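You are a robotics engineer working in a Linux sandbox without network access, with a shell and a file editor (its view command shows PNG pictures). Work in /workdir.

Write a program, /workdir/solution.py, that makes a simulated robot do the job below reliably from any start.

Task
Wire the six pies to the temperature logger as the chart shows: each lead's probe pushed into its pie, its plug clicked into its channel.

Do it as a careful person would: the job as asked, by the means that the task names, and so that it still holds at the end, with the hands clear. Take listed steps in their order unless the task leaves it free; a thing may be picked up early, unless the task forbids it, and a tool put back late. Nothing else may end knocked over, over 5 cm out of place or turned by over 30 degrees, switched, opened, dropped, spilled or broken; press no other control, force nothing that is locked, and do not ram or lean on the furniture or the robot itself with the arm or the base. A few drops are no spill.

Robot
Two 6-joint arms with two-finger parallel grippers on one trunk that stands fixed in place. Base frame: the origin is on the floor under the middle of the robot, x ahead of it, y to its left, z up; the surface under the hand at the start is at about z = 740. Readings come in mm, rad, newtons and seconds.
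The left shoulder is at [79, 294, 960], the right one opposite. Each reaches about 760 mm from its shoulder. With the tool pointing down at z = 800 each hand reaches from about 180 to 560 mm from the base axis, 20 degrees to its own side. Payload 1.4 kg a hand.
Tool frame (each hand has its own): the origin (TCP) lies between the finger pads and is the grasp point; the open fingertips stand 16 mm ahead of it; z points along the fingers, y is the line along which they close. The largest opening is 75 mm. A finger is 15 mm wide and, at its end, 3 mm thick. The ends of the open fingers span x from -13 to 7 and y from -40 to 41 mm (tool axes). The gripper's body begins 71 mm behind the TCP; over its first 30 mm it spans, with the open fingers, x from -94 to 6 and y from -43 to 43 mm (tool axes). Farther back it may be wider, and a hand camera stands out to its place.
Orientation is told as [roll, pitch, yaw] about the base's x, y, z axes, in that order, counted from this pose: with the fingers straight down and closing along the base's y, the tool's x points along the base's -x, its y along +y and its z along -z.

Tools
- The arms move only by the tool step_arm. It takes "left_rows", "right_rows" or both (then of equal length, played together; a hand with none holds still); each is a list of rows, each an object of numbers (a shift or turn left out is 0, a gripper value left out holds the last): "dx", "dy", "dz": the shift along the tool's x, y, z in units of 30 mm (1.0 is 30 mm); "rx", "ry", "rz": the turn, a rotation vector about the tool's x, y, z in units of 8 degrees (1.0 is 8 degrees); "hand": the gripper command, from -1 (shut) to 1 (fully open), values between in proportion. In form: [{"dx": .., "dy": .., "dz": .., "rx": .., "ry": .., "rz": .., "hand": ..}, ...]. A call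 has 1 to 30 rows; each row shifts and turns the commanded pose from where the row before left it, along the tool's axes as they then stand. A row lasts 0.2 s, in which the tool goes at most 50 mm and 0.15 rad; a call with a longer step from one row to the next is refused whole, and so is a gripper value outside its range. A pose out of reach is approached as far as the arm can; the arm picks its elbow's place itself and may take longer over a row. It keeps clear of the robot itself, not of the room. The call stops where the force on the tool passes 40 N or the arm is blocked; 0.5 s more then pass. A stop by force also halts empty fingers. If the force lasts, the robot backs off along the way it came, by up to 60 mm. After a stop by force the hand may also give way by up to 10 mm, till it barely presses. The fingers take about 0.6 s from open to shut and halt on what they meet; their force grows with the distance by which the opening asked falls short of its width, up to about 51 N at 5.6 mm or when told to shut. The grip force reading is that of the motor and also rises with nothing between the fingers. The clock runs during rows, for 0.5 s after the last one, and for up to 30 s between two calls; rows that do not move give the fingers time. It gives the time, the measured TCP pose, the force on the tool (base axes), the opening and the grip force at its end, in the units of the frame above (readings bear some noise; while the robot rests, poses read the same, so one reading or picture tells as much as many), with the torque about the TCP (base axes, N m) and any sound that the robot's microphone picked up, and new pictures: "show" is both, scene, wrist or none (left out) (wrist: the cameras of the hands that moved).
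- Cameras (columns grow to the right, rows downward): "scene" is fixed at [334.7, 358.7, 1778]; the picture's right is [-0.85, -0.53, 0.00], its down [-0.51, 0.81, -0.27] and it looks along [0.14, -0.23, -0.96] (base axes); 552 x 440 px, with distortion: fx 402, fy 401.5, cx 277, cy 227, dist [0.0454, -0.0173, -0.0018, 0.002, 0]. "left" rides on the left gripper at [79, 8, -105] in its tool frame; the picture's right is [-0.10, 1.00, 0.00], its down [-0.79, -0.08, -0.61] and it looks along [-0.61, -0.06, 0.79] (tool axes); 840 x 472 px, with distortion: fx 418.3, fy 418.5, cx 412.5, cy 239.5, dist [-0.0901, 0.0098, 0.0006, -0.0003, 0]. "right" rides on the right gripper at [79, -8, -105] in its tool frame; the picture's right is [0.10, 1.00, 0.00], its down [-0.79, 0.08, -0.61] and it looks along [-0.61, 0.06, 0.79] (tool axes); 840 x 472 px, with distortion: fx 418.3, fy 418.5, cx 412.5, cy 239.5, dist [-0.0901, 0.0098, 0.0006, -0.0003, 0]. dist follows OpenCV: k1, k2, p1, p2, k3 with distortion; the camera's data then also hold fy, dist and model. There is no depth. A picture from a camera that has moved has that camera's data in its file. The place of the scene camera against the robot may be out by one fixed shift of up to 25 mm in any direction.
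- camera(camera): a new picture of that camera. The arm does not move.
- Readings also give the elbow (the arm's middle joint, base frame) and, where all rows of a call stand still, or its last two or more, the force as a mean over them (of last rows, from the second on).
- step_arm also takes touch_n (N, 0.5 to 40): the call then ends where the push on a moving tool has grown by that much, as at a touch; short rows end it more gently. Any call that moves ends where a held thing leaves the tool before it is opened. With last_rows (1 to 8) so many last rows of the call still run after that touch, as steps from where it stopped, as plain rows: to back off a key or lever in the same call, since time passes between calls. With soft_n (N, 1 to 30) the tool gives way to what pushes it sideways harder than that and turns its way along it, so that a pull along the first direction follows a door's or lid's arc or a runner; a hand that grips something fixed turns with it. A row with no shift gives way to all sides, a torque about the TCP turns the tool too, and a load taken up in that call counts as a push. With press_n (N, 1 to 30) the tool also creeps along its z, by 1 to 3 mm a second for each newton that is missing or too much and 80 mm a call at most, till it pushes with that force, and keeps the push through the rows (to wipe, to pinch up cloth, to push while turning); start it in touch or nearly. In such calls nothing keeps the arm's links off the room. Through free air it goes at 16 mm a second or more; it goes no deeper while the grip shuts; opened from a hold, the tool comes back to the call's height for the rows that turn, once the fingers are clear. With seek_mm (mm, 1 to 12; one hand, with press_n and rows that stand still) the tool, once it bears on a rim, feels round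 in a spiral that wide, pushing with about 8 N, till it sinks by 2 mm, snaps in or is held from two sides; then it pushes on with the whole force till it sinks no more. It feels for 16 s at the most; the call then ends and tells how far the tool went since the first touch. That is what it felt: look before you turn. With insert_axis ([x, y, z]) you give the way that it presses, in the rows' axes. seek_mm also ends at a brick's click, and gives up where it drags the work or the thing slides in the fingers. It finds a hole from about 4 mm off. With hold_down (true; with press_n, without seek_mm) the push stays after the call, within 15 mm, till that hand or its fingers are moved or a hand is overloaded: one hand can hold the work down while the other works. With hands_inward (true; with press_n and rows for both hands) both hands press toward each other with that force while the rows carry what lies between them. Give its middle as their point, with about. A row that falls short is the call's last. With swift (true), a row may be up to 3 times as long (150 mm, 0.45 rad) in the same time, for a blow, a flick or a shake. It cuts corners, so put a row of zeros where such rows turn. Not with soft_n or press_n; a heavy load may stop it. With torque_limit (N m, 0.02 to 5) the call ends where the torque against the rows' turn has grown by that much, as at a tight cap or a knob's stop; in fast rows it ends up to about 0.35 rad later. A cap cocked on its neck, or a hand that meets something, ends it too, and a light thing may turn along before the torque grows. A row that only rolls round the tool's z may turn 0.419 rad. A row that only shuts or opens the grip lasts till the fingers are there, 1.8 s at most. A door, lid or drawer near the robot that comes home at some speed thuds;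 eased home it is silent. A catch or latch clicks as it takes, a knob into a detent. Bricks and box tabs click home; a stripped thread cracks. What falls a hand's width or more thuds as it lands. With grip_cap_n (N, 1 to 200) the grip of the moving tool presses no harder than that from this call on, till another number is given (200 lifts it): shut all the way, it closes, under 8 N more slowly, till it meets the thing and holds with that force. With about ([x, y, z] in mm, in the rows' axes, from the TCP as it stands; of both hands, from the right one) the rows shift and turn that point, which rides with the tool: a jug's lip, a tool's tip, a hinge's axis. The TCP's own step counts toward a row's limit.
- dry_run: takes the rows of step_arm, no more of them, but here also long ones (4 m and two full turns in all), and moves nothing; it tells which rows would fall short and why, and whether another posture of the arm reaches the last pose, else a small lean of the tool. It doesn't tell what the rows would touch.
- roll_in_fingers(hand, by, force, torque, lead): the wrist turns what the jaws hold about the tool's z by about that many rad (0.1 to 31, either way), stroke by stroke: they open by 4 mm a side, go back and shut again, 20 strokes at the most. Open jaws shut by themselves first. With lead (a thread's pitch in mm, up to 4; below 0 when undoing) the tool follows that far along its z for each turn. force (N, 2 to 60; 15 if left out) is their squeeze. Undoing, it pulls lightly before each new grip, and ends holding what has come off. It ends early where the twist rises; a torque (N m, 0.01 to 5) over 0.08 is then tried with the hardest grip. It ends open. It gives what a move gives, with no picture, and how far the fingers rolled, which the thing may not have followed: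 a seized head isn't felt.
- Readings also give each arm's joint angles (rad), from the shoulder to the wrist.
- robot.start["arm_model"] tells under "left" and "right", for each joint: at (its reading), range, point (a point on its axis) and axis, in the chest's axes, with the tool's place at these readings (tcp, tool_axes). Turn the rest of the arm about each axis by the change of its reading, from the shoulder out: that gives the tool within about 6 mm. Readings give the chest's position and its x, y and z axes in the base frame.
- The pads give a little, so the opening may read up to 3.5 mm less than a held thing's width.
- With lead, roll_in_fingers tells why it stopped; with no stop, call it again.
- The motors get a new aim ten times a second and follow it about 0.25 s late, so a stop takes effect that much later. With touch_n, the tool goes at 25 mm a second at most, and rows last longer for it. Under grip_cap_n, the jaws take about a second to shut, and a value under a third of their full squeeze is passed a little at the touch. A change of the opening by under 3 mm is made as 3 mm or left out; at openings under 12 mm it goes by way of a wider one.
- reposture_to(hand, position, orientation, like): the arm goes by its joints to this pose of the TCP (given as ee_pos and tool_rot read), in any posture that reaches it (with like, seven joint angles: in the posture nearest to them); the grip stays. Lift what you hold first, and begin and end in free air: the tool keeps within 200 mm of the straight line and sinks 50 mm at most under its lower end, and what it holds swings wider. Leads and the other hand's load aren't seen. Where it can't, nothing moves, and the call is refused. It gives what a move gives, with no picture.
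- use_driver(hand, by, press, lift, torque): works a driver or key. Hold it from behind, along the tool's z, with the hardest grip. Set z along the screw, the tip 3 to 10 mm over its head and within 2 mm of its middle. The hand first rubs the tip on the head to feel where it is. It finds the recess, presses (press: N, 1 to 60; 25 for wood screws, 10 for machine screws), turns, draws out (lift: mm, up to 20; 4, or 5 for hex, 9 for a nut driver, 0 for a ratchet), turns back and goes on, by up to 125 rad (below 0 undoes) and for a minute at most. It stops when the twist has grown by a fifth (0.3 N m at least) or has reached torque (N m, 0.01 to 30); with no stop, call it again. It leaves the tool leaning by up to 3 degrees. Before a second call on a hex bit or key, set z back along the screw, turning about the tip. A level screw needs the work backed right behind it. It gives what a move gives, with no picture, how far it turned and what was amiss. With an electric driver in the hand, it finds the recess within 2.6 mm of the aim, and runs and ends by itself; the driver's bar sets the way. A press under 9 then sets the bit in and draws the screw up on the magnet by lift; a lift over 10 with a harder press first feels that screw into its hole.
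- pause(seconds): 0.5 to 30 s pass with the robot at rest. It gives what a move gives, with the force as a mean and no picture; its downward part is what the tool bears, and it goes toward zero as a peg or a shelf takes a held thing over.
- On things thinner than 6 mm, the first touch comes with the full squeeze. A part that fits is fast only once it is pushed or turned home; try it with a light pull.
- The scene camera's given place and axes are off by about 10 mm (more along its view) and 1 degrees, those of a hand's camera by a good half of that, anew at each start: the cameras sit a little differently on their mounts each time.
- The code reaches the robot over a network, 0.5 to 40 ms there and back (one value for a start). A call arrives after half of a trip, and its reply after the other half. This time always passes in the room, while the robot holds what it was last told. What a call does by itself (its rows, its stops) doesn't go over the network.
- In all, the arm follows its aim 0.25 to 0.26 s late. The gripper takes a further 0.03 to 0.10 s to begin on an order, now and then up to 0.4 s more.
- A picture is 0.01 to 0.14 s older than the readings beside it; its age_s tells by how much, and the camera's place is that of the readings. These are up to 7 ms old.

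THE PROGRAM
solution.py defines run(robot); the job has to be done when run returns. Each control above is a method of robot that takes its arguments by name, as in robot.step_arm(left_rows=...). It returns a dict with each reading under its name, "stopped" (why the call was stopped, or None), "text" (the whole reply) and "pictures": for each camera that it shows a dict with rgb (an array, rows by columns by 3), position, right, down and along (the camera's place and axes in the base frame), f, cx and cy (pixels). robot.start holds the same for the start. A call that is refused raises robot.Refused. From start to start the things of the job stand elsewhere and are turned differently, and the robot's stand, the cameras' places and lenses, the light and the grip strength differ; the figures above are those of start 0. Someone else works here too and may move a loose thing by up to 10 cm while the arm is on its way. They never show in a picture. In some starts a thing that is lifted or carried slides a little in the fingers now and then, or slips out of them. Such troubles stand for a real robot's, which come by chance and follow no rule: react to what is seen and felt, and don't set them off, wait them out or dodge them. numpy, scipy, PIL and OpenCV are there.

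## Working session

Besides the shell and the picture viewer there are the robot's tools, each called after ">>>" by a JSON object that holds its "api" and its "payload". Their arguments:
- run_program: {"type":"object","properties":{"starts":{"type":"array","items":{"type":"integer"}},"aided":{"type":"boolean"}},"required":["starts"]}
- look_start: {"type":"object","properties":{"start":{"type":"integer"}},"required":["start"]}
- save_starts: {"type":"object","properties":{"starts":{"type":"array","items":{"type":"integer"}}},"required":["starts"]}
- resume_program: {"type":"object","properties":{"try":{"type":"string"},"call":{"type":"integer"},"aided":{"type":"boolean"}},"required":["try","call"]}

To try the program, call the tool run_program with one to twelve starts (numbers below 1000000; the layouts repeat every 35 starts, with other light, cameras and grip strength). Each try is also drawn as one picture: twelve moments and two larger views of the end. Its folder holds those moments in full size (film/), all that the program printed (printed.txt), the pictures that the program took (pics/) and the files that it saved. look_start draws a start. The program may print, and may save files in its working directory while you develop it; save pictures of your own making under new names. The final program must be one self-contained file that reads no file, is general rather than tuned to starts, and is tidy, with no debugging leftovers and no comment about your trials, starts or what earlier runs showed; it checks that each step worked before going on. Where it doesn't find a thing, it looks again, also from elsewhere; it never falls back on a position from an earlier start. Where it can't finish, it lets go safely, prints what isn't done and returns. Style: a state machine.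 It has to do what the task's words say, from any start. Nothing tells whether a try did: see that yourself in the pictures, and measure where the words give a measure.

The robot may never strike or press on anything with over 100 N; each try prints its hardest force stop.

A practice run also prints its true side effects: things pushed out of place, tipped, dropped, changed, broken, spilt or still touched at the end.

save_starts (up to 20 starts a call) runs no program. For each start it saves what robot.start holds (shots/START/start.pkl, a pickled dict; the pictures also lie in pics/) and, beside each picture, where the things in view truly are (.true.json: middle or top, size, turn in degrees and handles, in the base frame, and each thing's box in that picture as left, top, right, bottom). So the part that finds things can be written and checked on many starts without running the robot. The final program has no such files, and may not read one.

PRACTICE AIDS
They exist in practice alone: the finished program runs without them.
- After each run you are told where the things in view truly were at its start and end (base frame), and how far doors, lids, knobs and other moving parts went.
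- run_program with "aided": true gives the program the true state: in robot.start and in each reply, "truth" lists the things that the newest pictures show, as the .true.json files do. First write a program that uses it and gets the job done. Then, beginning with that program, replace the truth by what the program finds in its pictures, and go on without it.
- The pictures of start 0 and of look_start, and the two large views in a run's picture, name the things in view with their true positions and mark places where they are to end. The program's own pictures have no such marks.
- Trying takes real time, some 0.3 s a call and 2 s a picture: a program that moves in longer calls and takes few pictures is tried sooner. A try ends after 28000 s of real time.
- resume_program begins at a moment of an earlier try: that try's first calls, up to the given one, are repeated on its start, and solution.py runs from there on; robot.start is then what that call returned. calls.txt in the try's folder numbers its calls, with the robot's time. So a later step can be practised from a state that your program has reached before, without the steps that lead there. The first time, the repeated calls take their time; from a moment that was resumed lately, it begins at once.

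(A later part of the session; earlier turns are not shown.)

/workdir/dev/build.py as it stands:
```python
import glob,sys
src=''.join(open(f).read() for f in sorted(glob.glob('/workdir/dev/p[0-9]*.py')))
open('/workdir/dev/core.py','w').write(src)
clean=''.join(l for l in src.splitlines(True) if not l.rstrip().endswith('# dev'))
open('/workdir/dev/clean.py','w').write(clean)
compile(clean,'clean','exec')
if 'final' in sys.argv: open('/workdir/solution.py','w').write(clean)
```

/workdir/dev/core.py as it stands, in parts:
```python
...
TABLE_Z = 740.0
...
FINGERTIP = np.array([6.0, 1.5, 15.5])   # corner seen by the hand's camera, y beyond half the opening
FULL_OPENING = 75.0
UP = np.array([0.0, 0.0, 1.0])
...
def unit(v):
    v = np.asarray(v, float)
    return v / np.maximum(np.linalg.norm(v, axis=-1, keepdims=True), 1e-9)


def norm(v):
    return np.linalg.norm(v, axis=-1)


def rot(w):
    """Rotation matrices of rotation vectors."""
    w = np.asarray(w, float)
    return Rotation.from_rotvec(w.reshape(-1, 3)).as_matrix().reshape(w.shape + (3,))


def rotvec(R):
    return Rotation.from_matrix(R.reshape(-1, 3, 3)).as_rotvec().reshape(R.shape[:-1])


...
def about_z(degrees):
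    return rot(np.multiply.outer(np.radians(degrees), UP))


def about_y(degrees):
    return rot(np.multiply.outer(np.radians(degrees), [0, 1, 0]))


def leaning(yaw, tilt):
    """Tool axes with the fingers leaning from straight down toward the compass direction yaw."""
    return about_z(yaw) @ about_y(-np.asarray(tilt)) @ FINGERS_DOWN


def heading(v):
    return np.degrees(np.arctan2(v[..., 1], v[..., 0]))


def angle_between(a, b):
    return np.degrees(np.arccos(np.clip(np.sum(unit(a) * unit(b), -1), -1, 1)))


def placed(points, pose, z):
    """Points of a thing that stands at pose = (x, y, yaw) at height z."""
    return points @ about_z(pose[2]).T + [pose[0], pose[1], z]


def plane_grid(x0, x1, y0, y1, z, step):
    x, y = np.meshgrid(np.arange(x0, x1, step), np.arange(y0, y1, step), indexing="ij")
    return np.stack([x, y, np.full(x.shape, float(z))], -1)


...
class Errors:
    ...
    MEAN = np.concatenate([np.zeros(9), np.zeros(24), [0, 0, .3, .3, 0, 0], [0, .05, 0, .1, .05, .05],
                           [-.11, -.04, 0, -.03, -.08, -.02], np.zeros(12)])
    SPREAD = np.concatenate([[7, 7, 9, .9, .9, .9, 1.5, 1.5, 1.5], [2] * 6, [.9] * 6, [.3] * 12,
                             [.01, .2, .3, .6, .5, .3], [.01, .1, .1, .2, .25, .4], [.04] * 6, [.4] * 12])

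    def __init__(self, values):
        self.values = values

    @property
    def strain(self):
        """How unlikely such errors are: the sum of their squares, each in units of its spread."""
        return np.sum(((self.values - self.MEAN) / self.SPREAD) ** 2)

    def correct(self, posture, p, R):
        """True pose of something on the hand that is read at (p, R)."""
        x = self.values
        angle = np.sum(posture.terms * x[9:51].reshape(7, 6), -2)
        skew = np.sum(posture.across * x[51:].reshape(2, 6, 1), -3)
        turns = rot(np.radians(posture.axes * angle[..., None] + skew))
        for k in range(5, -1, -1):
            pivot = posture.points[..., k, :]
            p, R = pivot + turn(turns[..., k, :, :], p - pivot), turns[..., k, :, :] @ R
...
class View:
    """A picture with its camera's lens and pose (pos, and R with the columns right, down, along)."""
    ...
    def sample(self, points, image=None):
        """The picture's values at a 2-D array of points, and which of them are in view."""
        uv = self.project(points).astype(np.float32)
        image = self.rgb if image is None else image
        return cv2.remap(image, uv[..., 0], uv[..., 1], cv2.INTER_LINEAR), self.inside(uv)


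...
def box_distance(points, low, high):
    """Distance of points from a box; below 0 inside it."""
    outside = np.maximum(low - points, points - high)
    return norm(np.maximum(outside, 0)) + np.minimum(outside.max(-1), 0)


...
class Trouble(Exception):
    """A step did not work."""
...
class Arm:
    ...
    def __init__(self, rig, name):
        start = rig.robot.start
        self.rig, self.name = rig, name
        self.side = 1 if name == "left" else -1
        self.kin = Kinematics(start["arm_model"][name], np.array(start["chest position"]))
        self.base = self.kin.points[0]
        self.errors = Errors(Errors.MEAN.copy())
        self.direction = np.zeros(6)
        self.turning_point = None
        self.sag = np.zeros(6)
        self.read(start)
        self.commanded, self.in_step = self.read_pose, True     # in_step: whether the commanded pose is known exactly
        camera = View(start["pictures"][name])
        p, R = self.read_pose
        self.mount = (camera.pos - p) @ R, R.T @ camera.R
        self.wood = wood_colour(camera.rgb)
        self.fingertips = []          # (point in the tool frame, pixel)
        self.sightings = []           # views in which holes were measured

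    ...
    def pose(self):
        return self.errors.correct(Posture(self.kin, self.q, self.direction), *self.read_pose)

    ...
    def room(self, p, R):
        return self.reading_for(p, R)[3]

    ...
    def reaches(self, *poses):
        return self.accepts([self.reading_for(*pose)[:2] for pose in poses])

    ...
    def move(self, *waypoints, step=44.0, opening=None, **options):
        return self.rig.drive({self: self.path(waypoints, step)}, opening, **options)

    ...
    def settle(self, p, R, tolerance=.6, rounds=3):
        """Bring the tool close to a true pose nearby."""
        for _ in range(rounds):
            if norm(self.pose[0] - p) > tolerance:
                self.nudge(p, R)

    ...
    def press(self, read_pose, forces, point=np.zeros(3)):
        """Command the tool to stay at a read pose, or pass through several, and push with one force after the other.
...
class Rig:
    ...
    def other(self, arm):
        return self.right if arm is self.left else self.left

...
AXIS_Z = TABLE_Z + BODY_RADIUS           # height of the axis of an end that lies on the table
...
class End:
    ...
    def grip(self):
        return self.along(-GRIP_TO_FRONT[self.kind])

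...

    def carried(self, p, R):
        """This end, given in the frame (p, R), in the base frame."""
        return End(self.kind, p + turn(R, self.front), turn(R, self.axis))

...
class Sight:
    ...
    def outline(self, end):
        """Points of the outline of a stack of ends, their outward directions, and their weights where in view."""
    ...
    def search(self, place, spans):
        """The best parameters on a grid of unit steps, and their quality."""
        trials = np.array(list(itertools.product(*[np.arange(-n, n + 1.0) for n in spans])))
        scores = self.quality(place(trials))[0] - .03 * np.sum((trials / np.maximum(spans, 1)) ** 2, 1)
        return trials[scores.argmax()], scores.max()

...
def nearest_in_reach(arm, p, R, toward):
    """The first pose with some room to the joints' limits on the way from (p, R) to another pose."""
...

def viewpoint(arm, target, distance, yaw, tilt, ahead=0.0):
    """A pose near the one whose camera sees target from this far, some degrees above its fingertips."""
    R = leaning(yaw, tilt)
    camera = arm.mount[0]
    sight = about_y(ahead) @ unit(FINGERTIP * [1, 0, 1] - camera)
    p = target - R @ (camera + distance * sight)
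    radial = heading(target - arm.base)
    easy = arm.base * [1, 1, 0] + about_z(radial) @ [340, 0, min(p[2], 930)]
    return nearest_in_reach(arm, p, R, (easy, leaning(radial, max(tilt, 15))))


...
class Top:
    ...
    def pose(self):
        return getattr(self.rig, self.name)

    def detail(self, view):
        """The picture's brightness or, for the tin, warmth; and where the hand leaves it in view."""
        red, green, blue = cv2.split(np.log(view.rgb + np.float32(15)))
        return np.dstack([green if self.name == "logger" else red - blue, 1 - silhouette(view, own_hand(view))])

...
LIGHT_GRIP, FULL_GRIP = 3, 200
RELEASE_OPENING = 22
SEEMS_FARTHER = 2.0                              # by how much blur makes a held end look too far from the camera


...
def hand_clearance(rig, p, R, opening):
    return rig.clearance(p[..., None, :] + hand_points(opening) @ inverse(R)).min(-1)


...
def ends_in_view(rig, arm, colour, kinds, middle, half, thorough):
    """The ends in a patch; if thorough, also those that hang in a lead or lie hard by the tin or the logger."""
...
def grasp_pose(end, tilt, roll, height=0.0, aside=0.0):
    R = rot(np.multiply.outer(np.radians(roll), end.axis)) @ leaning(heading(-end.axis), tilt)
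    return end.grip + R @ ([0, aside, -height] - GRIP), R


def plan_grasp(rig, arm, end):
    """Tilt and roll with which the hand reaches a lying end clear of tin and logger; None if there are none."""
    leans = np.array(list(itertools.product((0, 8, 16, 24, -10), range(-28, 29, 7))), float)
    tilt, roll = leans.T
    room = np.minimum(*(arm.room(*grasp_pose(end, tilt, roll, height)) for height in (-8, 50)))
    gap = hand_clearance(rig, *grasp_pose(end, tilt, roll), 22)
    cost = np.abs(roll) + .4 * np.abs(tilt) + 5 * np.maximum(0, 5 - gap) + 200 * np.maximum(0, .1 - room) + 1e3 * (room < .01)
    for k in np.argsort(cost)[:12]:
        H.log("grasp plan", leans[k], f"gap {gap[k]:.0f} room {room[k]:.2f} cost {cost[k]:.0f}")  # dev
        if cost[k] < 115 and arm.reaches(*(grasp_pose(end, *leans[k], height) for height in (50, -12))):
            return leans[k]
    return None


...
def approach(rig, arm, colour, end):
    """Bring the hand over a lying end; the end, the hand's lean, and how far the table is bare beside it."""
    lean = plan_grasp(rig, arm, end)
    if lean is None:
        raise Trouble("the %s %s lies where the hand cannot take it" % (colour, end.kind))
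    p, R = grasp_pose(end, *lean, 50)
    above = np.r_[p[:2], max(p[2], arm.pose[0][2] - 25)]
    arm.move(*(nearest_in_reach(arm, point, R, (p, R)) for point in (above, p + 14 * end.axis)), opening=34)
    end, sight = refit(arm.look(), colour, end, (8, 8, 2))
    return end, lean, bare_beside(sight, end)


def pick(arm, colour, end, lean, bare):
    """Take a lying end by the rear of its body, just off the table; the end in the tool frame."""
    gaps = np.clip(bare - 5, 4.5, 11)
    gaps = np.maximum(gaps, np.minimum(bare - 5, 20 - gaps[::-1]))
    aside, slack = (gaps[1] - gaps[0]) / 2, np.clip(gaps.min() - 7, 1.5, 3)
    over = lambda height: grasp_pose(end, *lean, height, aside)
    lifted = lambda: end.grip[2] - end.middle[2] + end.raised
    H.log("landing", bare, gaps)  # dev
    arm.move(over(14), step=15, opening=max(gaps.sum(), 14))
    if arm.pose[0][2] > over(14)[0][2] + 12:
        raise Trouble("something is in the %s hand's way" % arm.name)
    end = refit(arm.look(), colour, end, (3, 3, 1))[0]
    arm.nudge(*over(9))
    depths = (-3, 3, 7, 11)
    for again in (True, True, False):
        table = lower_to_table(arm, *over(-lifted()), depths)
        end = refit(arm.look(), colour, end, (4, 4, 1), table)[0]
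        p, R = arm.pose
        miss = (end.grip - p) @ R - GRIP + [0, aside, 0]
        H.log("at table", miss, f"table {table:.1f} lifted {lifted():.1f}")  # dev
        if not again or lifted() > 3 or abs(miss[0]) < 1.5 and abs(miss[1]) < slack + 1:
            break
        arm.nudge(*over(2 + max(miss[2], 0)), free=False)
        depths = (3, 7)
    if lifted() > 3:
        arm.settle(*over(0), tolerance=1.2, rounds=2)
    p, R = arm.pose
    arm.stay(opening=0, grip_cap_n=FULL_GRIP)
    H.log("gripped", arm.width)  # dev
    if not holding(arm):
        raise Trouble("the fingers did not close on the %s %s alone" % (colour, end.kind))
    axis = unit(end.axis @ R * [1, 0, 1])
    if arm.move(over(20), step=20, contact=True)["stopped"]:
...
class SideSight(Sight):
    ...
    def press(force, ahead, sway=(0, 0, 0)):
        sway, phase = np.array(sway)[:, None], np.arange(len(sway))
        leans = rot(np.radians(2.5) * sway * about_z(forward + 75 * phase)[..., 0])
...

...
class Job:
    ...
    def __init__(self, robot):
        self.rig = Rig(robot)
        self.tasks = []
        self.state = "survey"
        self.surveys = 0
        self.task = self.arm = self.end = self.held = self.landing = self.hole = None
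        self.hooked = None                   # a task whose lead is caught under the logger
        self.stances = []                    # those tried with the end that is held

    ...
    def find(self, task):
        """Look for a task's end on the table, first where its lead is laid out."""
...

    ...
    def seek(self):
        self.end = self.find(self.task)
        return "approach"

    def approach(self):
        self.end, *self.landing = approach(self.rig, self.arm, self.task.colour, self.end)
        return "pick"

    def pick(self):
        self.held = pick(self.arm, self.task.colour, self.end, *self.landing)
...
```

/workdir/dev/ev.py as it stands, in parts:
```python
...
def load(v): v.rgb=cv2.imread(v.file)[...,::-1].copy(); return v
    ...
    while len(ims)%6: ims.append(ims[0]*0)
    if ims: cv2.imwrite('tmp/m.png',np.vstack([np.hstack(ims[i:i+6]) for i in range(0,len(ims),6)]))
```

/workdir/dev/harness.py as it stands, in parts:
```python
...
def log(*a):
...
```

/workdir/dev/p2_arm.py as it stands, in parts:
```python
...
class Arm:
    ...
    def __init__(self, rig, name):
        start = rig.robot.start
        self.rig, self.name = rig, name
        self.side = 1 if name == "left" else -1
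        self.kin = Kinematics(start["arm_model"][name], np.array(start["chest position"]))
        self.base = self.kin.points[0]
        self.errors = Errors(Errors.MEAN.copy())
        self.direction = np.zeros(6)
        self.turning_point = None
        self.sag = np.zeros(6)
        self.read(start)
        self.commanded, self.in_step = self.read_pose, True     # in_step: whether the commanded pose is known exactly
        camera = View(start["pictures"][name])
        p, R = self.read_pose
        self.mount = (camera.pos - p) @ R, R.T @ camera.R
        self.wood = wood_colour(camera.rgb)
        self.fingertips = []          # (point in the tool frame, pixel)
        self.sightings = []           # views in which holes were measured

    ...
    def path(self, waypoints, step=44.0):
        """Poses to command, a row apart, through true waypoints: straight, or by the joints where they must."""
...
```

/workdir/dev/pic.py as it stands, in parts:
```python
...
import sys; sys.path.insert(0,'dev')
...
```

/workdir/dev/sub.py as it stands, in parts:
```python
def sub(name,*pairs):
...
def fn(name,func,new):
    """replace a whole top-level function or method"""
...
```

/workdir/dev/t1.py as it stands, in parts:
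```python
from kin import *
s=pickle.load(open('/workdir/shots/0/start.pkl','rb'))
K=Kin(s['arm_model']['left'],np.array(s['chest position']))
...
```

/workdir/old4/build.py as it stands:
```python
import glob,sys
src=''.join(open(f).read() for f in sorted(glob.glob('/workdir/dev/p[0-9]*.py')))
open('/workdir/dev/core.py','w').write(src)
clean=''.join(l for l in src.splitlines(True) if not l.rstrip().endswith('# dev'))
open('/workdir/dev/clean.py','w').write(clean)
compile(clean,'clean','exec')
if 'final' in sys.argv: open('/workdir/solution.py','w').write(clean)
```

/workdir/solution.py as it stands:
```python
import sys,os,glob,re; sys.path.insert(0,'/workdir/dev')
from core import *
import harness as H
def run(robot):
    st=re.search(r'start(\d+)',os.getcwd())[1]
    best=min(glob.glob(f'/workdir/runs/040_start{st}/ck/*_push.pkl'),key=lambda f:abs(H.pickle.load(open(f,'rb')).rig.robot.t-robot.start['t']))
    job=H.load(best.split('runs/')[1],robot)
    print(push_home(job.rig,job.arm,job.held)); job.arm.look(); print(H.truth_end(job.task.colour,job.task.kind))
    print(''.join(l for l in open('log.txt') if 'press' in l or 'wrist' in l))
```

```bash
cd /workdir; ls shots | tr '\n' ' '; cat > dev/t61.py <<'E'
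import sys,glob,json; sys.path.insert(0,'dev')
from ev import *
ims=[]
for L in range(35):
    d=[d for d in glob.glob('shots/*') if int(d.split('/')[1])%35==L][0]
    st=pickle.load(open(d+'/start.pkl','rb')); v=View(st['pictures']['scene'])
    g=plane_grid(200,700,-520,600,743,2.6)[::-1,::-1]
    im=v.sample(g)[0][...,::-1].copy(); cv2.putText(im,str(L),(3,16),0,.6,(0,255,255),2); ims.append(im)
ims.append(ims[0]*0)
cv2.imwrite('tmp/m.png',np.vstack([np.hstack(ims[i:i+4]) for i in range(0,36,4)]))
E
python3 dev/t61.py
```

```text
0 1 10 11 12 13 14 15 16 17 18 19 2 20 21 22 23 24 25 26 27 28 29 3 30 31 32 33 34 35 36 37 38 39 4 5 6 7 8 9 
```

View /workdir/tmp/m.png

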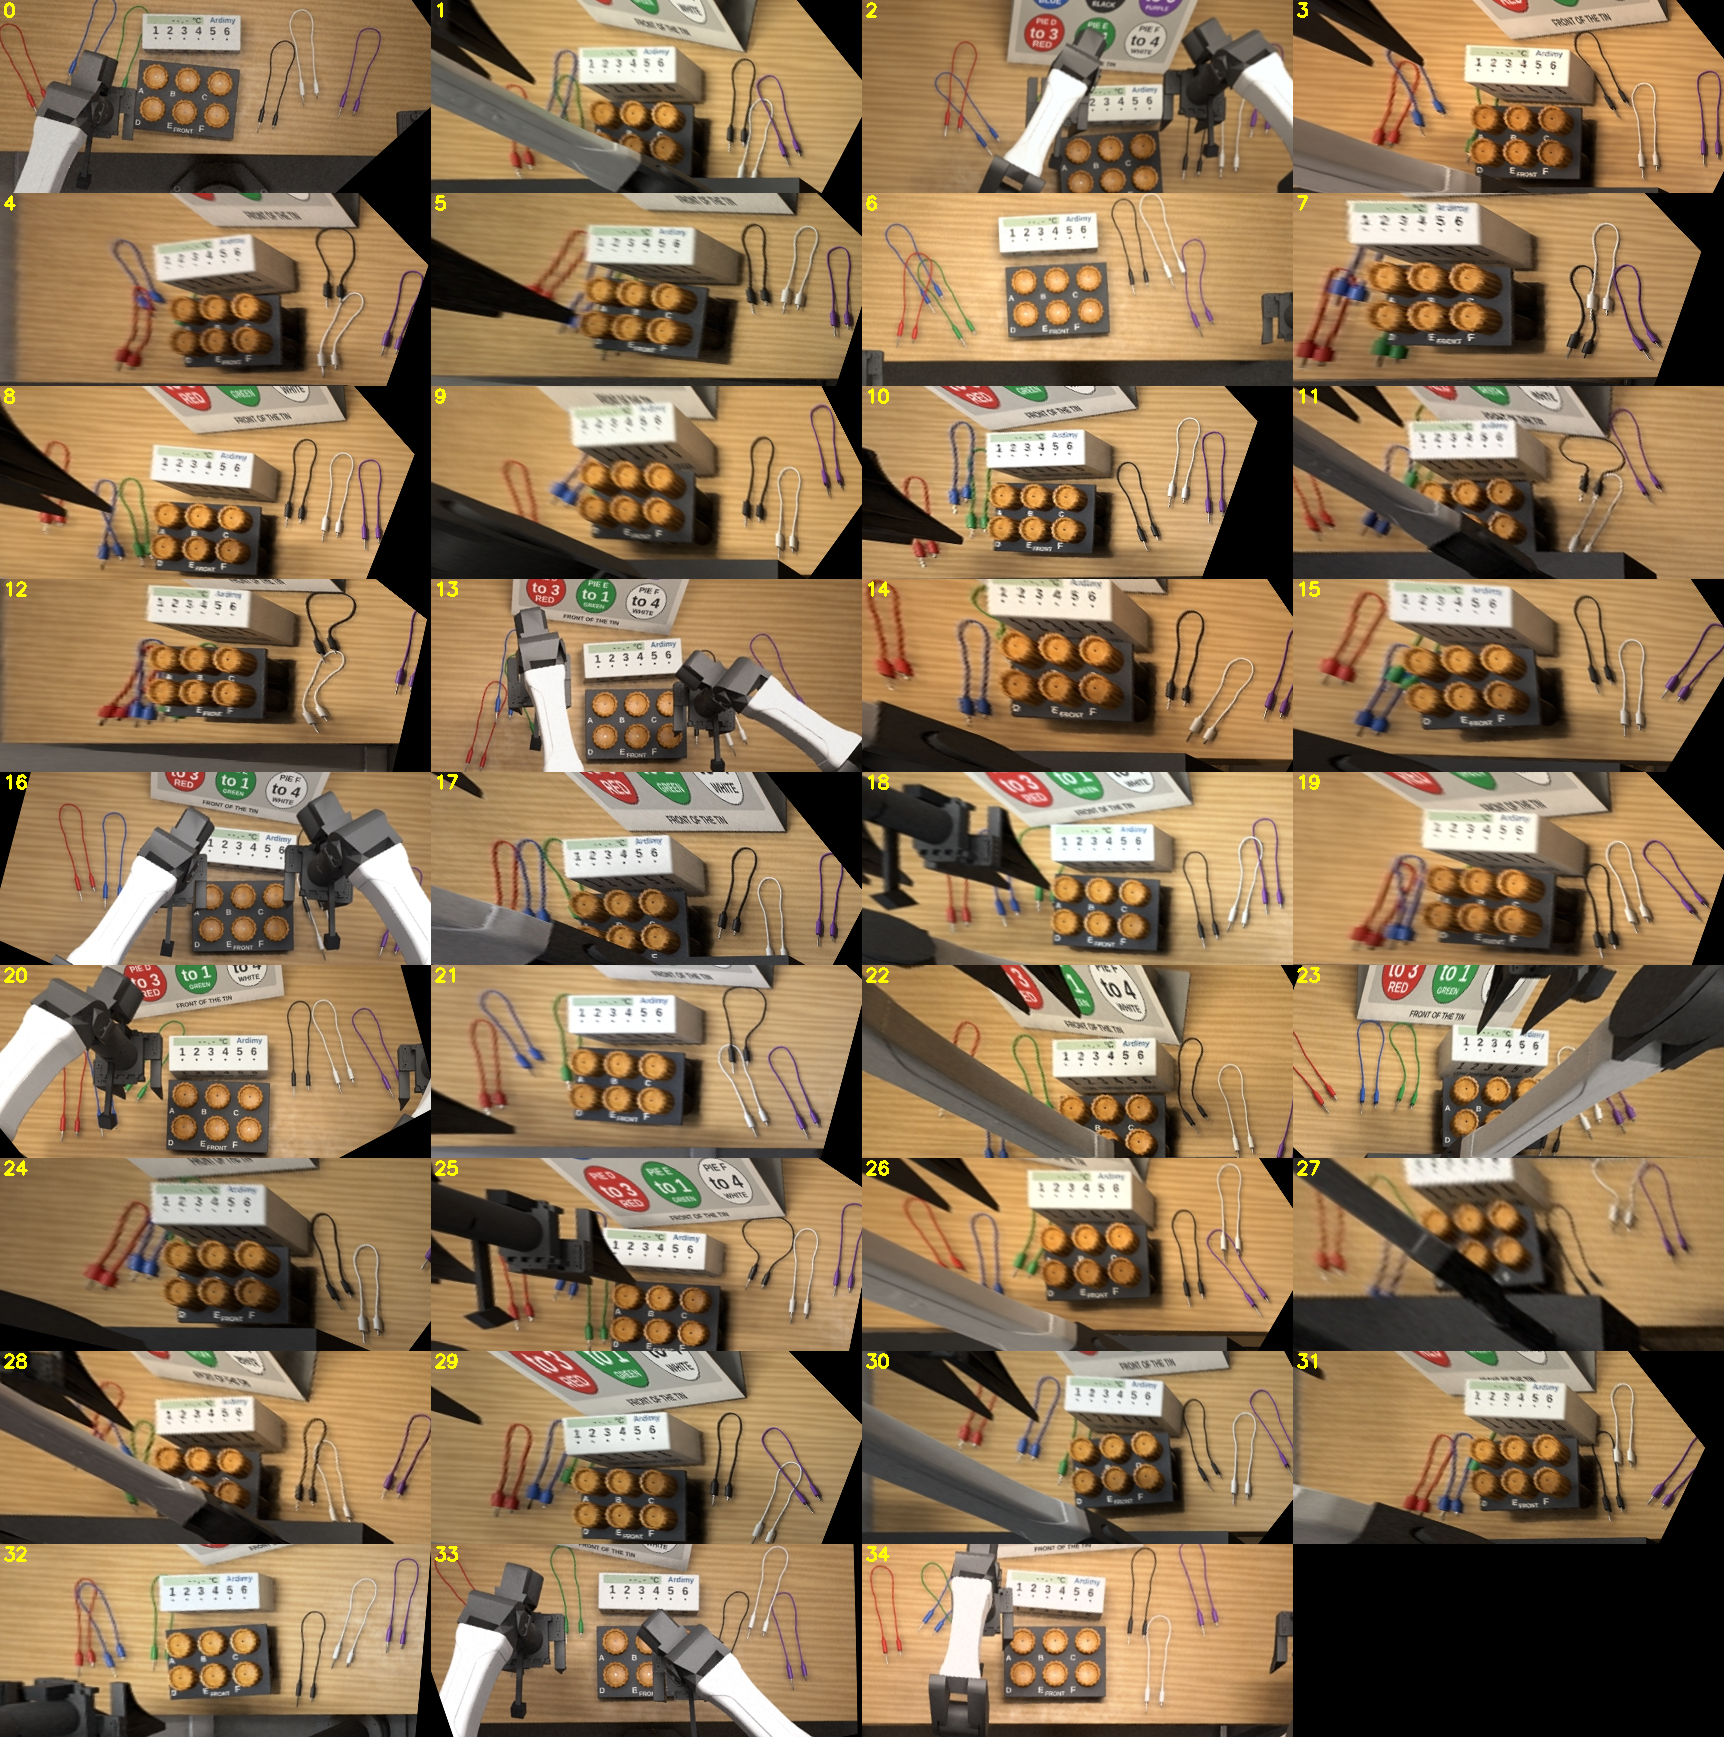

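```bash
cd /workdir; for r in 025 027 031 032 033 034 040; do echo "== $r: ends picked $(cat runs/${r}_*/log.txt | grep -c 'STATE.*_lift')"; grep -H "TROUBLE\|held thing left\|MOVED" runs/${r}_*/log.txt | sed 's/runs.//; s/.log.txt//; s/_start/ /; s/RESYNC.*held thing left.*/LEFT TOOL/' | cut -c1-100 | awk '{k=$2" "$5" "$6" "$7" "$8" "$9" "$10; sub(/:.*? TROUBLE/,"",k); if(!(k in s)){s[k]=1; print}}' | head -24; done 2>/dev/null | tail -90
```

```text
031 89:[615 577] LEFT TOOL
031 89:[616 577] TROUBLE the held green probe is not seen from the side
031 89:[629 594] MOVED logger [ 3.8 21.7  1.8] [0, 2, 4]
031 89:[654 622] LEFT TOOL
031 89:[655 622] TROUBLE the held green probe is not seen from the side
031 90:[886 796] TROUBLE the tin is not where it was
031 90:[907 822] MOVED tin [-63.8 107.3 -21. ] []
031 90:[909 824] MOVED logger [-24.7  81.    6. ] [2]
031 90:[930 845] TROUBLE the right arm has not followed its commands
031 90:[986 916] TROUBLE the red plug is not found
031 90:[1040 979] TROUBLE the red plug has moved
031 92:[459 400] TROUBLE the left arm has no room to push
031 92:[1189 1012] TROUBLE the right arm has no room to push
031 93:[1018 896] TROUBLE the red plug does not snap in
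031 94:[75 71] TROUBLE stopped in row 2 (right hand): the force on the tool passed its limit at 40 N
== 032: ends picked 0
032 111:[1014 894] TROUBLE the fingers did not close on the blue plug alone
032 111:[1049 926] TROUBLE the fingers did not close on the blue plug alone
032 111:[1117 992] TROUBLE the hand has no room over the hole
032 119:[269 243] TROUBLE the black probe does not find its hole
032 119:[718 654] TROUBLE the white probe does not find its hole
032 119:[965 869] TROUBLE the white probe does not find its hole
032 119:[1192 1062] TROUBLE the white plug does not snap in
032 124:[511 469] TROUBLE stopped in row 2 (left hand): the force on the tool passed its limit at 40
032 124:[548 512] LEFT TOOL
032 124:[553 517] TROUBLE the grip does not loosen
032 124:[565 532] MOVED logger [-12.6 116.6  24.4] [2, 4]
032 124:[589 556] LEFT TOOL
032 124:[590 556] TROUBLE the held green probe is not seen from the side
032 124:[602 572] MOVED tin [-5.1  0.7  2.5] [3, 4]
032 124:[625 595] LEFT TOOL
032 124:[625 595] TROUBLE stopped in row 8 (left hand): the held thing left the tool; the commanded 
032 125:[802 710] MOVED logger [-7.4  2.   3.8] [2, 4]
032 127:[1062 940] TROUBLE the blue plug does not snap in
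032 133:[946 856] TROUBLE the blue plug is not found
032 133:[975 884] TROUBLE the blue plug is not found
032 133:[1004 911] TROUBLE the blue plug is not found
032 133:[1033 939] TROUBLE the blue plug is not found
032 136:[552 511] LEFT TOOL
032 136:[553 511] TROUBLE the held green plug is not seen from the side
== 033: ends picked 20
033 141:[132 118] TROUBLE test
033 141:[259 233] TROUBLE test
033 142:[131 124] TROUBLE test
033 142:[233 211] TROUBLE test
033 143:[126 115] TROUBLE test
033 143:[226 201] TROUBLE test
033 159:[118 121] LEFT TOOL
033 159:[119 121] TROUBLE the held green plug is not seen from the side
033 159:[132 137] MOVED logger [-13.7  51.8   7.6] [0, 1, 2, 3, 4, 5]
033 159:[173 210] TROUBLE the green plug is not found
033 159:[213 251] LEFT TOOL
033 159:[214 251] TROUBLE the held green probe is not seen from the side
033 159:[224 265] MOVED tin [-5.6  0.3  3.6] [1, 2, 4, 5]
033 159:[226 266] MOVED logger [-4.4  4.1  3.5] [1, 2, 3, 4, 5]
033 171:[115 114] LEFT TOOL
033 171:[120 119] TROUBLE the grip does not loosen
033 171:[132 134] MOVED logger [-28.3  81.8  14.3] [0, 1, 2, 3, 4, 5]
033 171:[169 185] TROUBLE the fingers did not close on the green plug alone
033 171:[205 224] LEFT TOOL
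033 171:[206 224] TROUBLE the held green probe is not seen from the side
033 171:[217 240] MOVED tin [-14.8  -7.9  11.2] [0, 1, 2, 3, 4, 5]
033 171:[219 241] MOVED logger [-11.7   4.6   6.5] [4, 5]
033 175:[110 99] MOVED logger [-7.7  0.9  5.8] [2, 3, 4, 5]
033 54:[112 111] LEFT TOOL
== 034: ends picked 10
== 040: ends picked 145
040 455:[405 365] TROUBLE the white plug does not snap in
040 455:[618 564] MOVED logger [-8.8  0.3  5.8] [0, 2, 4]
040 459:[661 594] MOVED logger [-11.6  -5.5   6.3] [2, 4]
040 459:[872 782] LEFT TOOL
040 459:[872 782] press 28 depth 66.0 [-48.7  27.9 -64.8] [-0.4  0.8  2.1] stopped in row 3 (left ha
040 459:[873 782] TROUBLE the blue probe has left the fingers
040 474:[78 72] TROUBLE the black probe lies where the hand cannot take it
040 474:[1096 983] TROUBLE the logger is not where it was
040 477:[783 693] TROUBLE the blue probe is not found
040 477:[1059 932] TROUBLE the blue probe does not find its hole
040 483:[784 710] TROUBLE the blue plug is not found
040 483:[787 712] TROUBLE 1.0026666666666664 is not a number from -1 to 1
040 483:[817 751] TROUBLE the blue plug is not found
040 483:[820 753] TROUBLE 1.0026666666666664 is not a number from -1 to 1
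040 483:[1013 934] TROUBLE the blue plug is not found
040 483:[1058 986] TROUBLE the blue plug is not found
040 483:[1061 990] TROUBLE 1.0026666666666664 is not a number from -1 to 1
040 486:[1111 993] TROUBLE the red plug does not snap in
040 486:[1128 1011] MOVED logger [-10.5  -0.3   3. ] []
040 487:[442 400] TROUBLE the white probe does not find its hole
040 487:[1212 1092] TROUBLE something is in the left hand's way
040 487:[1236 1118] TROUBLE something is in the left hand's way
040 487:[1260 1144] TROUBLE something is in the left hand's way
```

```bash
cd /workdir; grep -B20 -A22 "TROUBLE the black probe lies" runs/040_start474/log.txt | grep -v "underneath\|holes" | awk '!/grasp plan/ || c++<2 || /gap [0-9]/' | cut -c1-190 | head -30; grep -B16 "TROUBLE the blue probe is not found" runs/040_start477/log.txt | cut -c1-170; python3 dev/pic.py 3 0.66 040_474:76,78 040_477:757,759,765,767
```

```text
[74 68] STATE black_probe_seek cpu4
[76 69] ends black | probe [ 275.4 -211.9  745.9] -166 q0.71 s0.96 l0.09 f0.95 False | probe [ 265.4 -175.7  745.9] -166 q0.70 s0.95 l0.14 f1.00 False
[78 72] ends black | probe [ 266.4 -174.   745.9] -166 q0.77 s1.07 l0.14 f1.00 True | plug [ 272.7 -211.2  745.9] 14 q0.86 s1.05 l0.09 f1.00 True
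[78 72] STATE black_probe_approach cpu5 [254.0, -187.0, 746.0] 90
[78 72] grasp plan [24. 28.] gap 37 room -1.56 cost 1369
[78 72] grasp plan [16. 28.] gap 44 room -1.65 cost 1385
[78 72] grasp plan [ 8. 28.] gap 44 room -1.76 cost 1404
[78 72] grasp plan [24. 21.] gap 32 room -1.81 cost 1412
[78 72] grasp plan [ 0. 28.] gap 44 room -1.89 cost 1426
[78 72] grasp plan [16. 21.] gap 42 room -1.90 cost 1427
[78 72] grasp plan [ 8. 21.] gap 43 room -1.99 cost 1443
[78 72] grasp plan [24. 14.] gap 28 room -2.05 cost 1454
[78 72] grasp plan [ 0. 21.] gap 44 room -2.11 cost 1462
[78 72] grasp plan [16. 14.] gap 38 room -2.13 cost 1466
[78 72] grasp plan [-10.  28.] gap 45 room -2.09 cost 1469
[78 72] grasp plan [ 8. 14.] gap 40 room -2.22 cost 1480
[78 72] TROUBLE the black probe lies where the hand cannot take it
[78 72] STATE black_probe_recover cpu5 [254.0, -187.0, 746.0] 90
[80 74] STATE black_probe_retreat cpu5
[89 85] empty set()
[89 85] STATE choose cpu6 [254.0, -187.0, 746.0] 90
[89 85] STATE black_probe_seek cpu6
[91 86] ends black | probe [ 266.  -176.5  745.9] -166 q0.74 s0.99 l0.15 f1.00 False | probe [ 269.6 -214.1  745.9] -166 q0.68 s0.93 l0.06 f0.90 False
[93 89] ends black | probe [ 265.5 -174.4  745.9] 14 q0.90 s1.16 l0.18 f1.00 True | plug [ 272.3 -211.4  745.9] 14 q0.85 s1.06 l0.11 f1.00 True
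[93 89] STATE black_probe_approach cpu6 [254.0, -187.0, 746.0] 90
[93 89] grasp plan [0. 0.] gap 10 room 0.14 cost 0
[96 93] refit [ 0.8 -0.5  0. ] 14.0 q0.84 seen1.00
[96 93] STATE black_probe_pick cpu7
[96 93] landing [18.5 18.5] [11. 11.]
[98 94] refit [ 1.3 -1.1  0. ] 13.9 q0.84 seen1.00
[769 671] ends blue
[771 673] underneath -215 0.93197656
[771 673] underneath -247 1.0
[771 673] ends blue | plug [224.5 236.8 747.7] 10 q0.64 s1.05 l0.45 f0.96 True | probe [218.9 279.1 759.8] 5 q0.38 s0.75 l0.02 f0.78 False
[773 676] underneath -251 1.0
[773 676] underneath -204 0.89452904
[773 676] ends blue | plug [222.9 276.1 755.9] 8 q0.80 s0.96 l0.15 f1.00 False | plug [224.2 239.3 750.7] 4 q0.58 s0.88 l0.15 f0.93 False
[775 680] ends blue
[777 683] underneath -237 1.0
[777 683] underneath -199 0.9684761
[777 683] ends blue | plug [226.2 278.3 747.4] 2 q0.82 s1.08 l0.48 f1.00 True | plug [227.6 240.2 749.5] 2 q0.60 s0.83 l0.15 f1.00 False
[779 687] underneath -239 0.98708266
[779 687] underneath -208 0.90070033
[779 687] ends blue | plug [222.4 275.5 752.3] 4 q0.80 s1.01 l0.06 f1.00 False | plug [224.8 238.4 747.8] 6 q0.71 s0.84 l0.20 f1.00 False
[781 691] ends blue
[783 693] ends blue
[783 693] TROUBLE the blue probe is not found
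```

View /workdir/tmp/m.png

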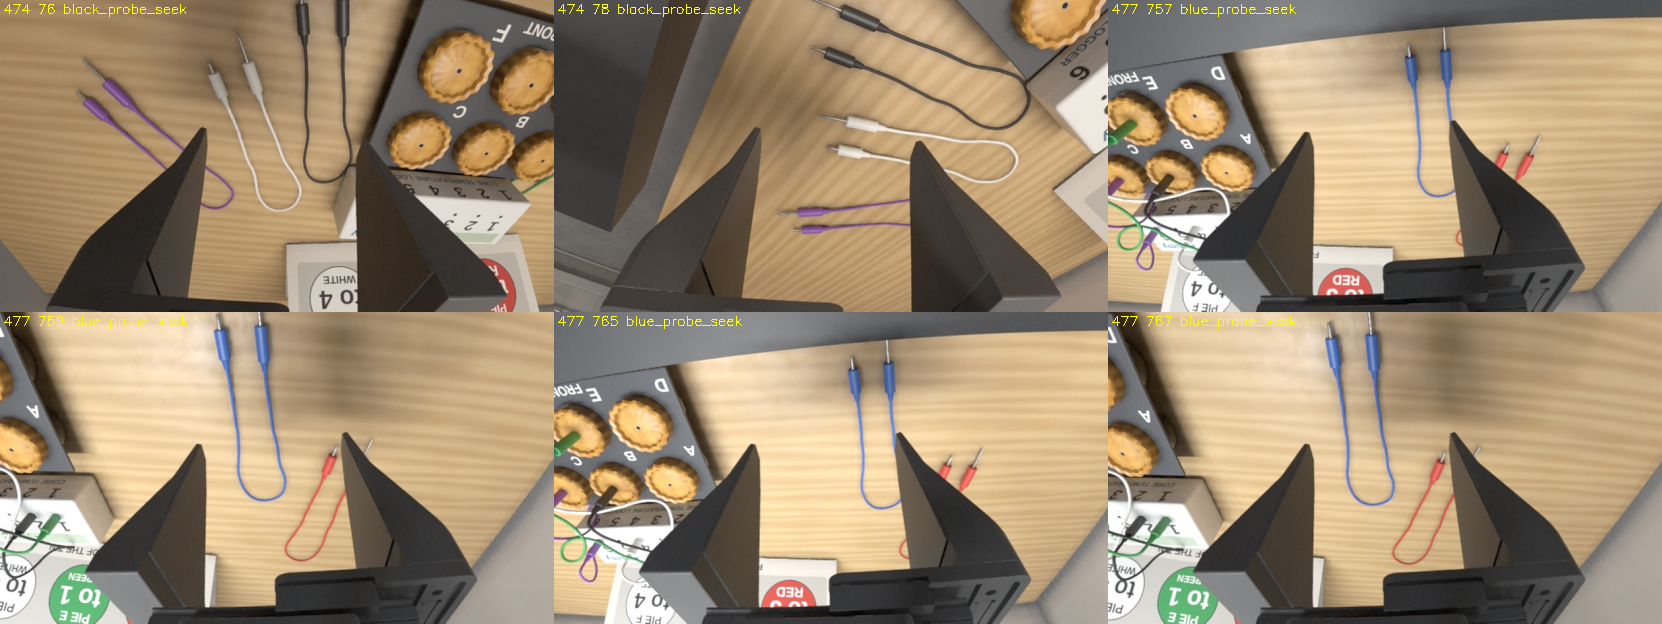

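```bash
cd /workdir; grep -A14 "STATE blue_probe_seek" runs/040_start477/log.txt | grep "ends" | head -5 | cut -c1-170; python3 - <<'E'
import sys,pickle,glob,time; sys.path.insert(0,'/workdir/dev')
from core import *
job=pickle.load(open(sorted(glob.glob('/workdir/runs/040_start477/ck/*blue_probe_seek*'))[-1],'rb')); arm=job.arm
print(np.degrees(arm.kin.low),np.degrees(arm.kin.high),arm.base)
target=np.array([224,278,746.]); camera=arm.mount[0]
for tilt in (0,-10,-20,-30):
  for ahead in (9,16,23):
    R=leaning(5,tilt); sight = about_y(ahead) @ unit(FINGERTIP * [1, 0, 1] - camera)
    ps=np.array([target - R @ (camera + d * sight) for d in (210,240,280,320)])
    print(tilt,ahead,arm.room(ps,R).round(2).tolist(),ps[2],ps[2]+R@camera)
print(np.degrees(np.arccos(unit(FINGERTIP * [1, 0, 1] - camera)@arm.mount[1][:,2])),unit(FINGERTIP * [1, 0, 1] - camera))
E
```

```text
[753 656] ends blue
[755 657] ends blue
[757 658] ends blue | probe [227.4 278.  745.9] 6 q0.61 s1.05 l0.13 f1.00 True | plug [225.8 240.2 745.9] 5 q0.61 s1.04 l0.49 f1.00 True
[759 660] ends blue | plug [224.7 275.4 745.9] 5 q0.76 s0.90 l0.05 f1.00 False | plug [226.8 237.7 745.9] 5 q0.69 s0.81 l0.02 f1.00 False
[761 661] ends blue
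[-148.  -88.    2.  -88.    2. -118.] [173. 118. 175.  88. 178. 118.] [ 60.  300.  919.2]
0 9 [0.06, 0.01, 0.06, 0.21] [197.1 283.7 900. ] [ 118.2  285.  1005.1]
0 16 [0.18, 0.16, 0.21, 0.3] [229.4 286.6 910.8] [ 150.4  287.9 1016. ]
0 23 [0.31, 0.31, 0.36, 0.3] [262.7 289.5 917.7] [ 183.7  290.8 1022.8]
-10 9 [0.26, 0.24, 0.29, 0.24] [224.2 286.1 902.2] [ 164.6  289.1 1019.4]
-10 16 [0.39, 0.39, 0.38, 0.22] [257.8 289.  907.3] [ 198.2  292.  1024.5]
-10 23 [0.51, 0.51, 0.35, 0.2] [291.8 292.  908.2] [ 232.2  295.  1025.4]
-20 9 [0.36, 0.37, 0.29, 0.13] [251.2 288.5 899.7] [ 212.7  293.3 1025.4]
-20 16 [0.49, 0.4, 0.25, 0.09] [285.2 291.4 898.8] [ 246.7  296.3 1024.5]
-20 23 [0.47, 0.36, 0.21, 0.05] [318.8 294.4 893.8] [ 280.4  299.2 1019.4]
-30 9 [0.39, 0.28, 0.14, -0.04] [277.3 290.8 892.5] [ 261.2  297.6 1022.8]
-30 16 [0.35, 0.24, 0.09, -0.22] [310.7 293.7 885.7] [ 294.5  300.5 1016. ]
-30 23 [0.3, 0.19, 0.03, -0.47] [342.9 296.5 874.9] [ 326.8  303.3 1005.2]
6.638521956795141 [-0.5 -0.1  0.9]
```

```bash
cd /workdir; python3 - <<'E'
import sys; sys.path.insert(0,'/workdir/dev')
from sub import *
sub('p4','''def viewpoint(arm, target, distance, yaw, tilt, ahead=0.0):
    """A pose near the one whose camera sees target from this far, some degrees above its fingertips."""
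    R = leaning(yaw, tilt)
''','''def viewpoint(arm, target, distance, yaw, tilt, ahead=0.0, outward=0.0):
    """A pose near the one whose camera sees target from this far, some degrees above its fingertips.

    The hand may also lean outward, to its own side of the robot."""
    R = rot([-arm.side * np.radians(outward), 0, 0]) @ leaning(yaw, tilt)
''','''        self.rig, self.name = rig, name
''','''        self.rig, self.name = rig, name
        self.pushed = 0.0                    # how far it has been pushed to the left to make room
''','''    def detail(self, view):''','''    def local(self, point):
        return (point - np.r_[self.pose[:2], 0]) @ about_z(self.pose[2])

    def distance(self, point):
        """How far from the outline a point is, seen from above; below 0 inside it."""
        return box_distance(self.local(point)[:2], np.array(self.outline[::2]), np.array(self.outline[1::2]))

    def detail(self, view):''')
fn('p5','seek','''
def close_viewpoint(rig, arm, end):
    """A pose from which an end is seen well, and is hidden neither by the tin's rim nor by the robot's frame."""
    yaw = np.clip((heading(end.axis) + 90) % 180 - 90, -60, 60)
    tilt = np.interp(end.middle[0], (250, 310), (-12, 0))
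    outward = np.interp(min(top.distance(end.middle) for top in rig.tops), (0, 30), (30, 0))
    return viewpoint(arm, end.middle, 280, yaw, tilt, 8, outward * np.cos(np.radians(yaw)) ** 2)


def seek(rig, arm, colour, kinds, hint):
    """Look the table over, beginning at hint, for an end of the first of the kinds that still lie on it."""
    places = [np.array([x, rig.tin[1] + arm.side * y, AXIS_Z]) for x, y in
              ((370, 220), (380, 340), (490, 270), (270, 280), (470, 420), (300, 420), (250, 180), (540, 180))]
    places.sort(key=lambda place: norm(place - hint) + 1e3 * (norm(place - hint) < 60))
    doubtful = []
    for count, place in enumerate([hint] + places[:2] + [hint] + places):
        arm.move(viewpoint(arm, place, 330, 0, np.interp(place[0], (270, 330), (-12, 0)), ahead=3), opening=FULL_OPENING)
        ends = ends_in_view(rig, arm, colour, kinds, place, (200, 250), count > 2)
        for end in sorted(ends, key=lambda end: end.kind != kinds[0])[:2]:
            if end.kind == kinds[0] or not end.sure:
                arm.move(close_viewpoint(rig, arm, end))
                for close in ends_in_view(rig, arm, colour, kinds, end.middle, (75, 75), count > 2) or [end]:
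                    if close.kind == kinds[0] and close.score > .7:
                        alike = [other for other in doubtful if norm(other.tip - close.tip) < 12]
                        if close.sure and close is not end or len(alike) > 1:
                            return close
                        doubtful.append(close)
    if not doubtful:
        raise Trouble("the %s %s is not found" % (colour, kinds[0]))
    return max(doubtful, key=lambda end: end.score + end.lead)
''')
fn('p5','plan_grasp','''
def grasps(rig, arm, end):
    """Tilts and rolls with which the hand may take a lying end, the best first, and its gaps from tin and logger."""
    leans = np.array(list(itertools.product((0, 8, 16, 24, 32, -10), range(-28, 29, 7))), float)
    leans = leans[leans[:, 0] < angle_between(end.axis, UP) - 65]
    tilt, roll = leans.T
    room = np.minimum(*(arm.room(*grasp_pose(end, tilt, roll, height)) for height in (-8, 50)))
    gap = hand_clearance(rig, *grasp_pose(end, tilt, roll, -end.lifted), 22)
    cost = np.abs(roll) + .4 * np.abs(tilt) + 5 * np.maximum(0, 5 - gap) + 200 * np.maximum(0, .1 - room) + 1e3 * (room < .01)
    H.log("grasp plan", *[f"{leans[k]} gap {gap[k]:.0f} room {room[k]:.2f} cost {cost[k]:.0f}" for k in np.argsort(cost)[:1]])  # dev
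    return [(leans[k], gap[k]) for k in np.argsort(cost)[:12] if cost[k] < 115]


def in_the_way(rig, arm, end):
    """The tin or logger whose side leaves the hand too little room at an end, if it may be pushed away from it."""
    top = min(rig.tops, key=lambda top: top.distance(end.grip))
    beside = top.distance(end.grip) < 40 and arm.side * top.local(end.grip)[1] > 90
    if beside and arm.side * top.pushed > 12 - MOST_PUSHED and all(gap < -2 for _, gap in grasps(rig, arm, end)):
        return top
    return None


def push_aside(arm, top, end):
    """Slide the tin or the logger a little away from an end at its side, with the flank of the shut fingers."""
    distance = np.clip(35 - top.distance(end.grip), 20, MOST_PUSHED + min(arm.side * top.pushed, 0))
    forward, leftward, _ = about_z(top.pose[2]).T
    way, middle = -arm.side * leftward, np.mean(top.outline[:2])
    x = top.local(end.grip)[0] - middle
    edge = placed(np.array([middle + np.clip(x - 28 * np.sign(x), -25, 25), arm.side * top.outline[3], 0]), top.pose, TABLE_Z + 35)
    R = rot(-arm.side * np.radians(22) * forward) @ leaning(top.pose[2], 0)
    lowered = nearest_in_reach(arm, edge - 20 * way, R, (edge - 20 * way, R @ about_y(-35)))
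    arm.move(nearest_in_reach(arm, lowered[0] + 110 * UP - 35 * way, lowered[1], lowered), opening=0)
    arm.move(lowered, step=22)
    arm.settle(*lowered, tolerance=1.5)
    p, R = arm.read_pose
    pushed = lambda: (arm.read_pose[0] - p) @ way - 14
    for force in np.arange(0, 15, 1.5):
        arm.press((p + min(14 + 4 * force, 14 + distance) * way, R), [force * way] * 3)
        H.log("push aside", force, f"{pushed():.1f} of {distance:.0f}", arm.read_pose[0] - p, arm.force)  # dev
        if pushed() > distance - 4:
            break
    top.pushed -= arm.side * max(pushed(), 12)
    setattr(arm.rig, top.name, top.pose + max(pushed(), 0) * way)
    arm.press((p, R), np.zeros((2, 3)))
''')
sub('p5','''    lean = plan_grasp(rig, arm, end)
    if lean is None:
''','''    reached = lambda lean: arm.reaches(*(grasp_pose(end, *lean, height) for height in (50, -12)))
    lean = next((lean for lean, _ in grasps(rig, arm, end) if reached(lean)), None)
    if lean is None:
''','''    lifted = lambda: end.grip[2] - end.middle[2] + end.raised
''','','over(-lifted())','over(-end.lifted)','lifted {lifted():.1f}','lifted {end.lifted:.1f}','if not again or lifted() > 3','if not again or end.lifted > 3','    if lifted() > 3:','    if end.lifted > 3:',
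'''RELEASE_OPENING = 22
''','''RELEASE_OPENING = 22
MOST_PUSHED = 36                                 # how far the tin or the logger may be slid to make room
''')
sub('p3','''    def carried(self, p, R):''','''    @property
    def lifted(self):
        """The same for the place where it is gripped."""
        return self.grip[2] - self.middle[2] + self.raised

    def carried(self, p, R):''')
sub('p8','''        self.end = self.find(self.task)
        return "approach"
''','''        self.end = self.find(self.task)
        self.obstacle = in_the_way(self.rig, self.arm, self.end)
        return "make_room" if self.obstacle else "approach"

    def make_room(self):
        push_aside(self.arm, self.obstacle, self.end)
        return "retreat"
''','self.landing = self.hole = None','self.landing = self.hole = self.obstacle = None')
E
python3 dev/build.py; ls runs/040_start483/ck | grep blue_plug_seek; ls runs/040_start487/ck | grep red_plug_seek
cat > tmp/stub_resume.py <<'E'
import sys,os,glob,re; sys.path.insert(0,'/workdir/dev')
from core import *
import harness as H
RUN,TAG='040','*_seek'
H.STOP=lambda job: job.state in ('hover',) or sum(t.failures for t in job.tasks)>=F0+2
def run(robot):
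    global F0
    st=re.search(r'start(\d+)',os.getcwd())[1]
    best=min(glob.glob(f'/workdir/runs/{RUN}_start{st}/ck/{TAG}.pkl'),key=lambda f:abs(H.pickle.load(open(f,'rb')).rig.robot.t-robot.start['t']))
    job=H.load(best.split('runs/')[1],robot); F0=sum(t.failures for t in job.tasks)
    for top in job.rig.tops: top.pushed=getattr(top,'pushed',0.)
    job.run()
E
cp tmp/stub_resume.py solution.py
python3 - <<'E'
import sys,pickle,glob,time; sys.path.insert(0,'/workdir/dev')
from core import *
import harness as H
H.log=print
print(np.degrees(rotvec(leaning(0,0).T@leaning(0,35))))
for f in sorted(glob.glob('/workdir/runs/040_start487/ck/*red_plug_approach*'))+glob.glob('/workdir/runs/040_start461/ck/*blue_plug_approach*')+glob.glob('/workdir/runs/040_start459/ck/*red_*_approach*'):
    job=pickle.load(open(f,'rb'))
    for top in job.rig.tops: top.pushed=0
    t=in_the_way(job.rig,job.arm,job.end); print(f[-40:],t and t.name,job.rig.tops[0].local(job.end.grip),job.end.lifted)
E
```

```text
1024_blue_plug_seek.pkl
758_blue_plug_seek.pkl
787_blue_plug_seek.pkl
979_blue_plug_seek.pkl
1201_red_plug_seek.pkl
1225_red_plug_seek.pkl
1249_red_plug_seek.pkl
[  0. -35.   0.]
grasp plan [24.  0.] gap -8 room 0.69 cost 75
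0_start487/ck/1205_red_plug_approach.pkl tin [ 18.1 136.4 745.9] 0.0
grasp plan [24.  0.] gap -6 room 0.72 cost 64
0_start487/ck/1229_red_plug_approach.pkl tin [ 22.5 136.6 745.9] 0.0
grasp plan [24.  0.] gap -8 room 0.71 cost 73
0_start487/ck/1253_red_plug_approach.pkl tin [ 21.7 136.2 745.9] 0.0
grasp plan [24. 28.] gap 3 room 0.59 cost 46
0_start461/ck/805_blue_plug_approach.pkl None [ 66.6 147.2 745.9] 0.0
0_start459/ck/993_red_probe_approach.pkl None [ 44.8 208.  745.9] 0.0
0_start459/ck/1092_red_plug_approach.pkl None [  6.6 193.7 745.9] 0.0
```

>>> {"api": "resume_program", "payload": {"try": "040_start483", "call": 758, "aided": true}}

```text
start 483: the program ran to its end; ended at 832 s after 135 calls; force stops 0; side effects: lg blue lead plug is still touched; picture: runs/045_start483/film.png
truly, at the start (base frame, mm): red lead middle [528.0, 427.0, 744.0]; red probe middle [405.0, 484.0, 746.0], turned -119.0 degrees; red plug middle [413.0, 462.0, 746.0], turned -124.0 degrees; blue lead middle [518.0, 443.0, 743.0]; blue probe middle [397.0, 384.0, 746.0], turned -54.0 degrees; blue plug middle [425.0, 356.0, 746.0], turned -60.0 degrees; green lead middle [427.0, 329.0, 742.0]; green probe middle [291.0, 334.0, 746.0], turned -68.0 degrees; green plug middle [311.0, 301.0, 746.0], turned -68.0 degrees; black lead middle [444.0, -144.0, 744.0]; black probe middle [313.0, -116.0, 746.0], turned -95.0 degrees; black plug middle [317.0, -153.0, 746.0], turned -88.0 degrees; white lead middle [387.0, -194.0, 743.0]; white probe middle [254.0, -216.0, 746.0], turned -73.0 degrees; white plug middle [271.0, -250.0, 746.0], turned -72.0 degrees; purple lead middle [467.0, -415.0, 743.0]
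truly, at the end (base frame, mm): red lead middle [390.0, 314.0, 780.0]; red probe middle [434.0, 437.0, 746.0], turned -12.0 degrees; red plug middle [415.0, 423.0, 748.0], turned 26.0 degrees; blue lead middle [360.0, 253.0, 870.0]; blue probe middle [368.0, 132.0, 798.0], turned -141.0 degrees; blue plug middle [283.0, 340.0, 924.0], turned -54.0 degrees; green lead middle [397.0, 58.0, 867.0]; green probe middle [285.0, 50.0, 798.0], turned 140.0 degrees; green plug middle [455.0, 153.0, 807.0], turned -86.0 degrees; black lead middle [415.0, 147.0, 815.0]; black probe middle [367.0, 50.0, 798.0], turned -50.0 degrees; black plug middle [458.0, 117.0, 807.0], turned -27.0 degrees; white lead middle [394.0, 56.0, 832.0]; white probe middle [285.0, -32.0, 798.0], turned -24.0 degrees; white plug middle [462.0, 45.0, 807.0], turned -33.0 degrees; purple lead middle [427.0, -25.0, 821.0]
seek: the blue plug is not found
not done: the blue plug, the red probe, the red plug
```

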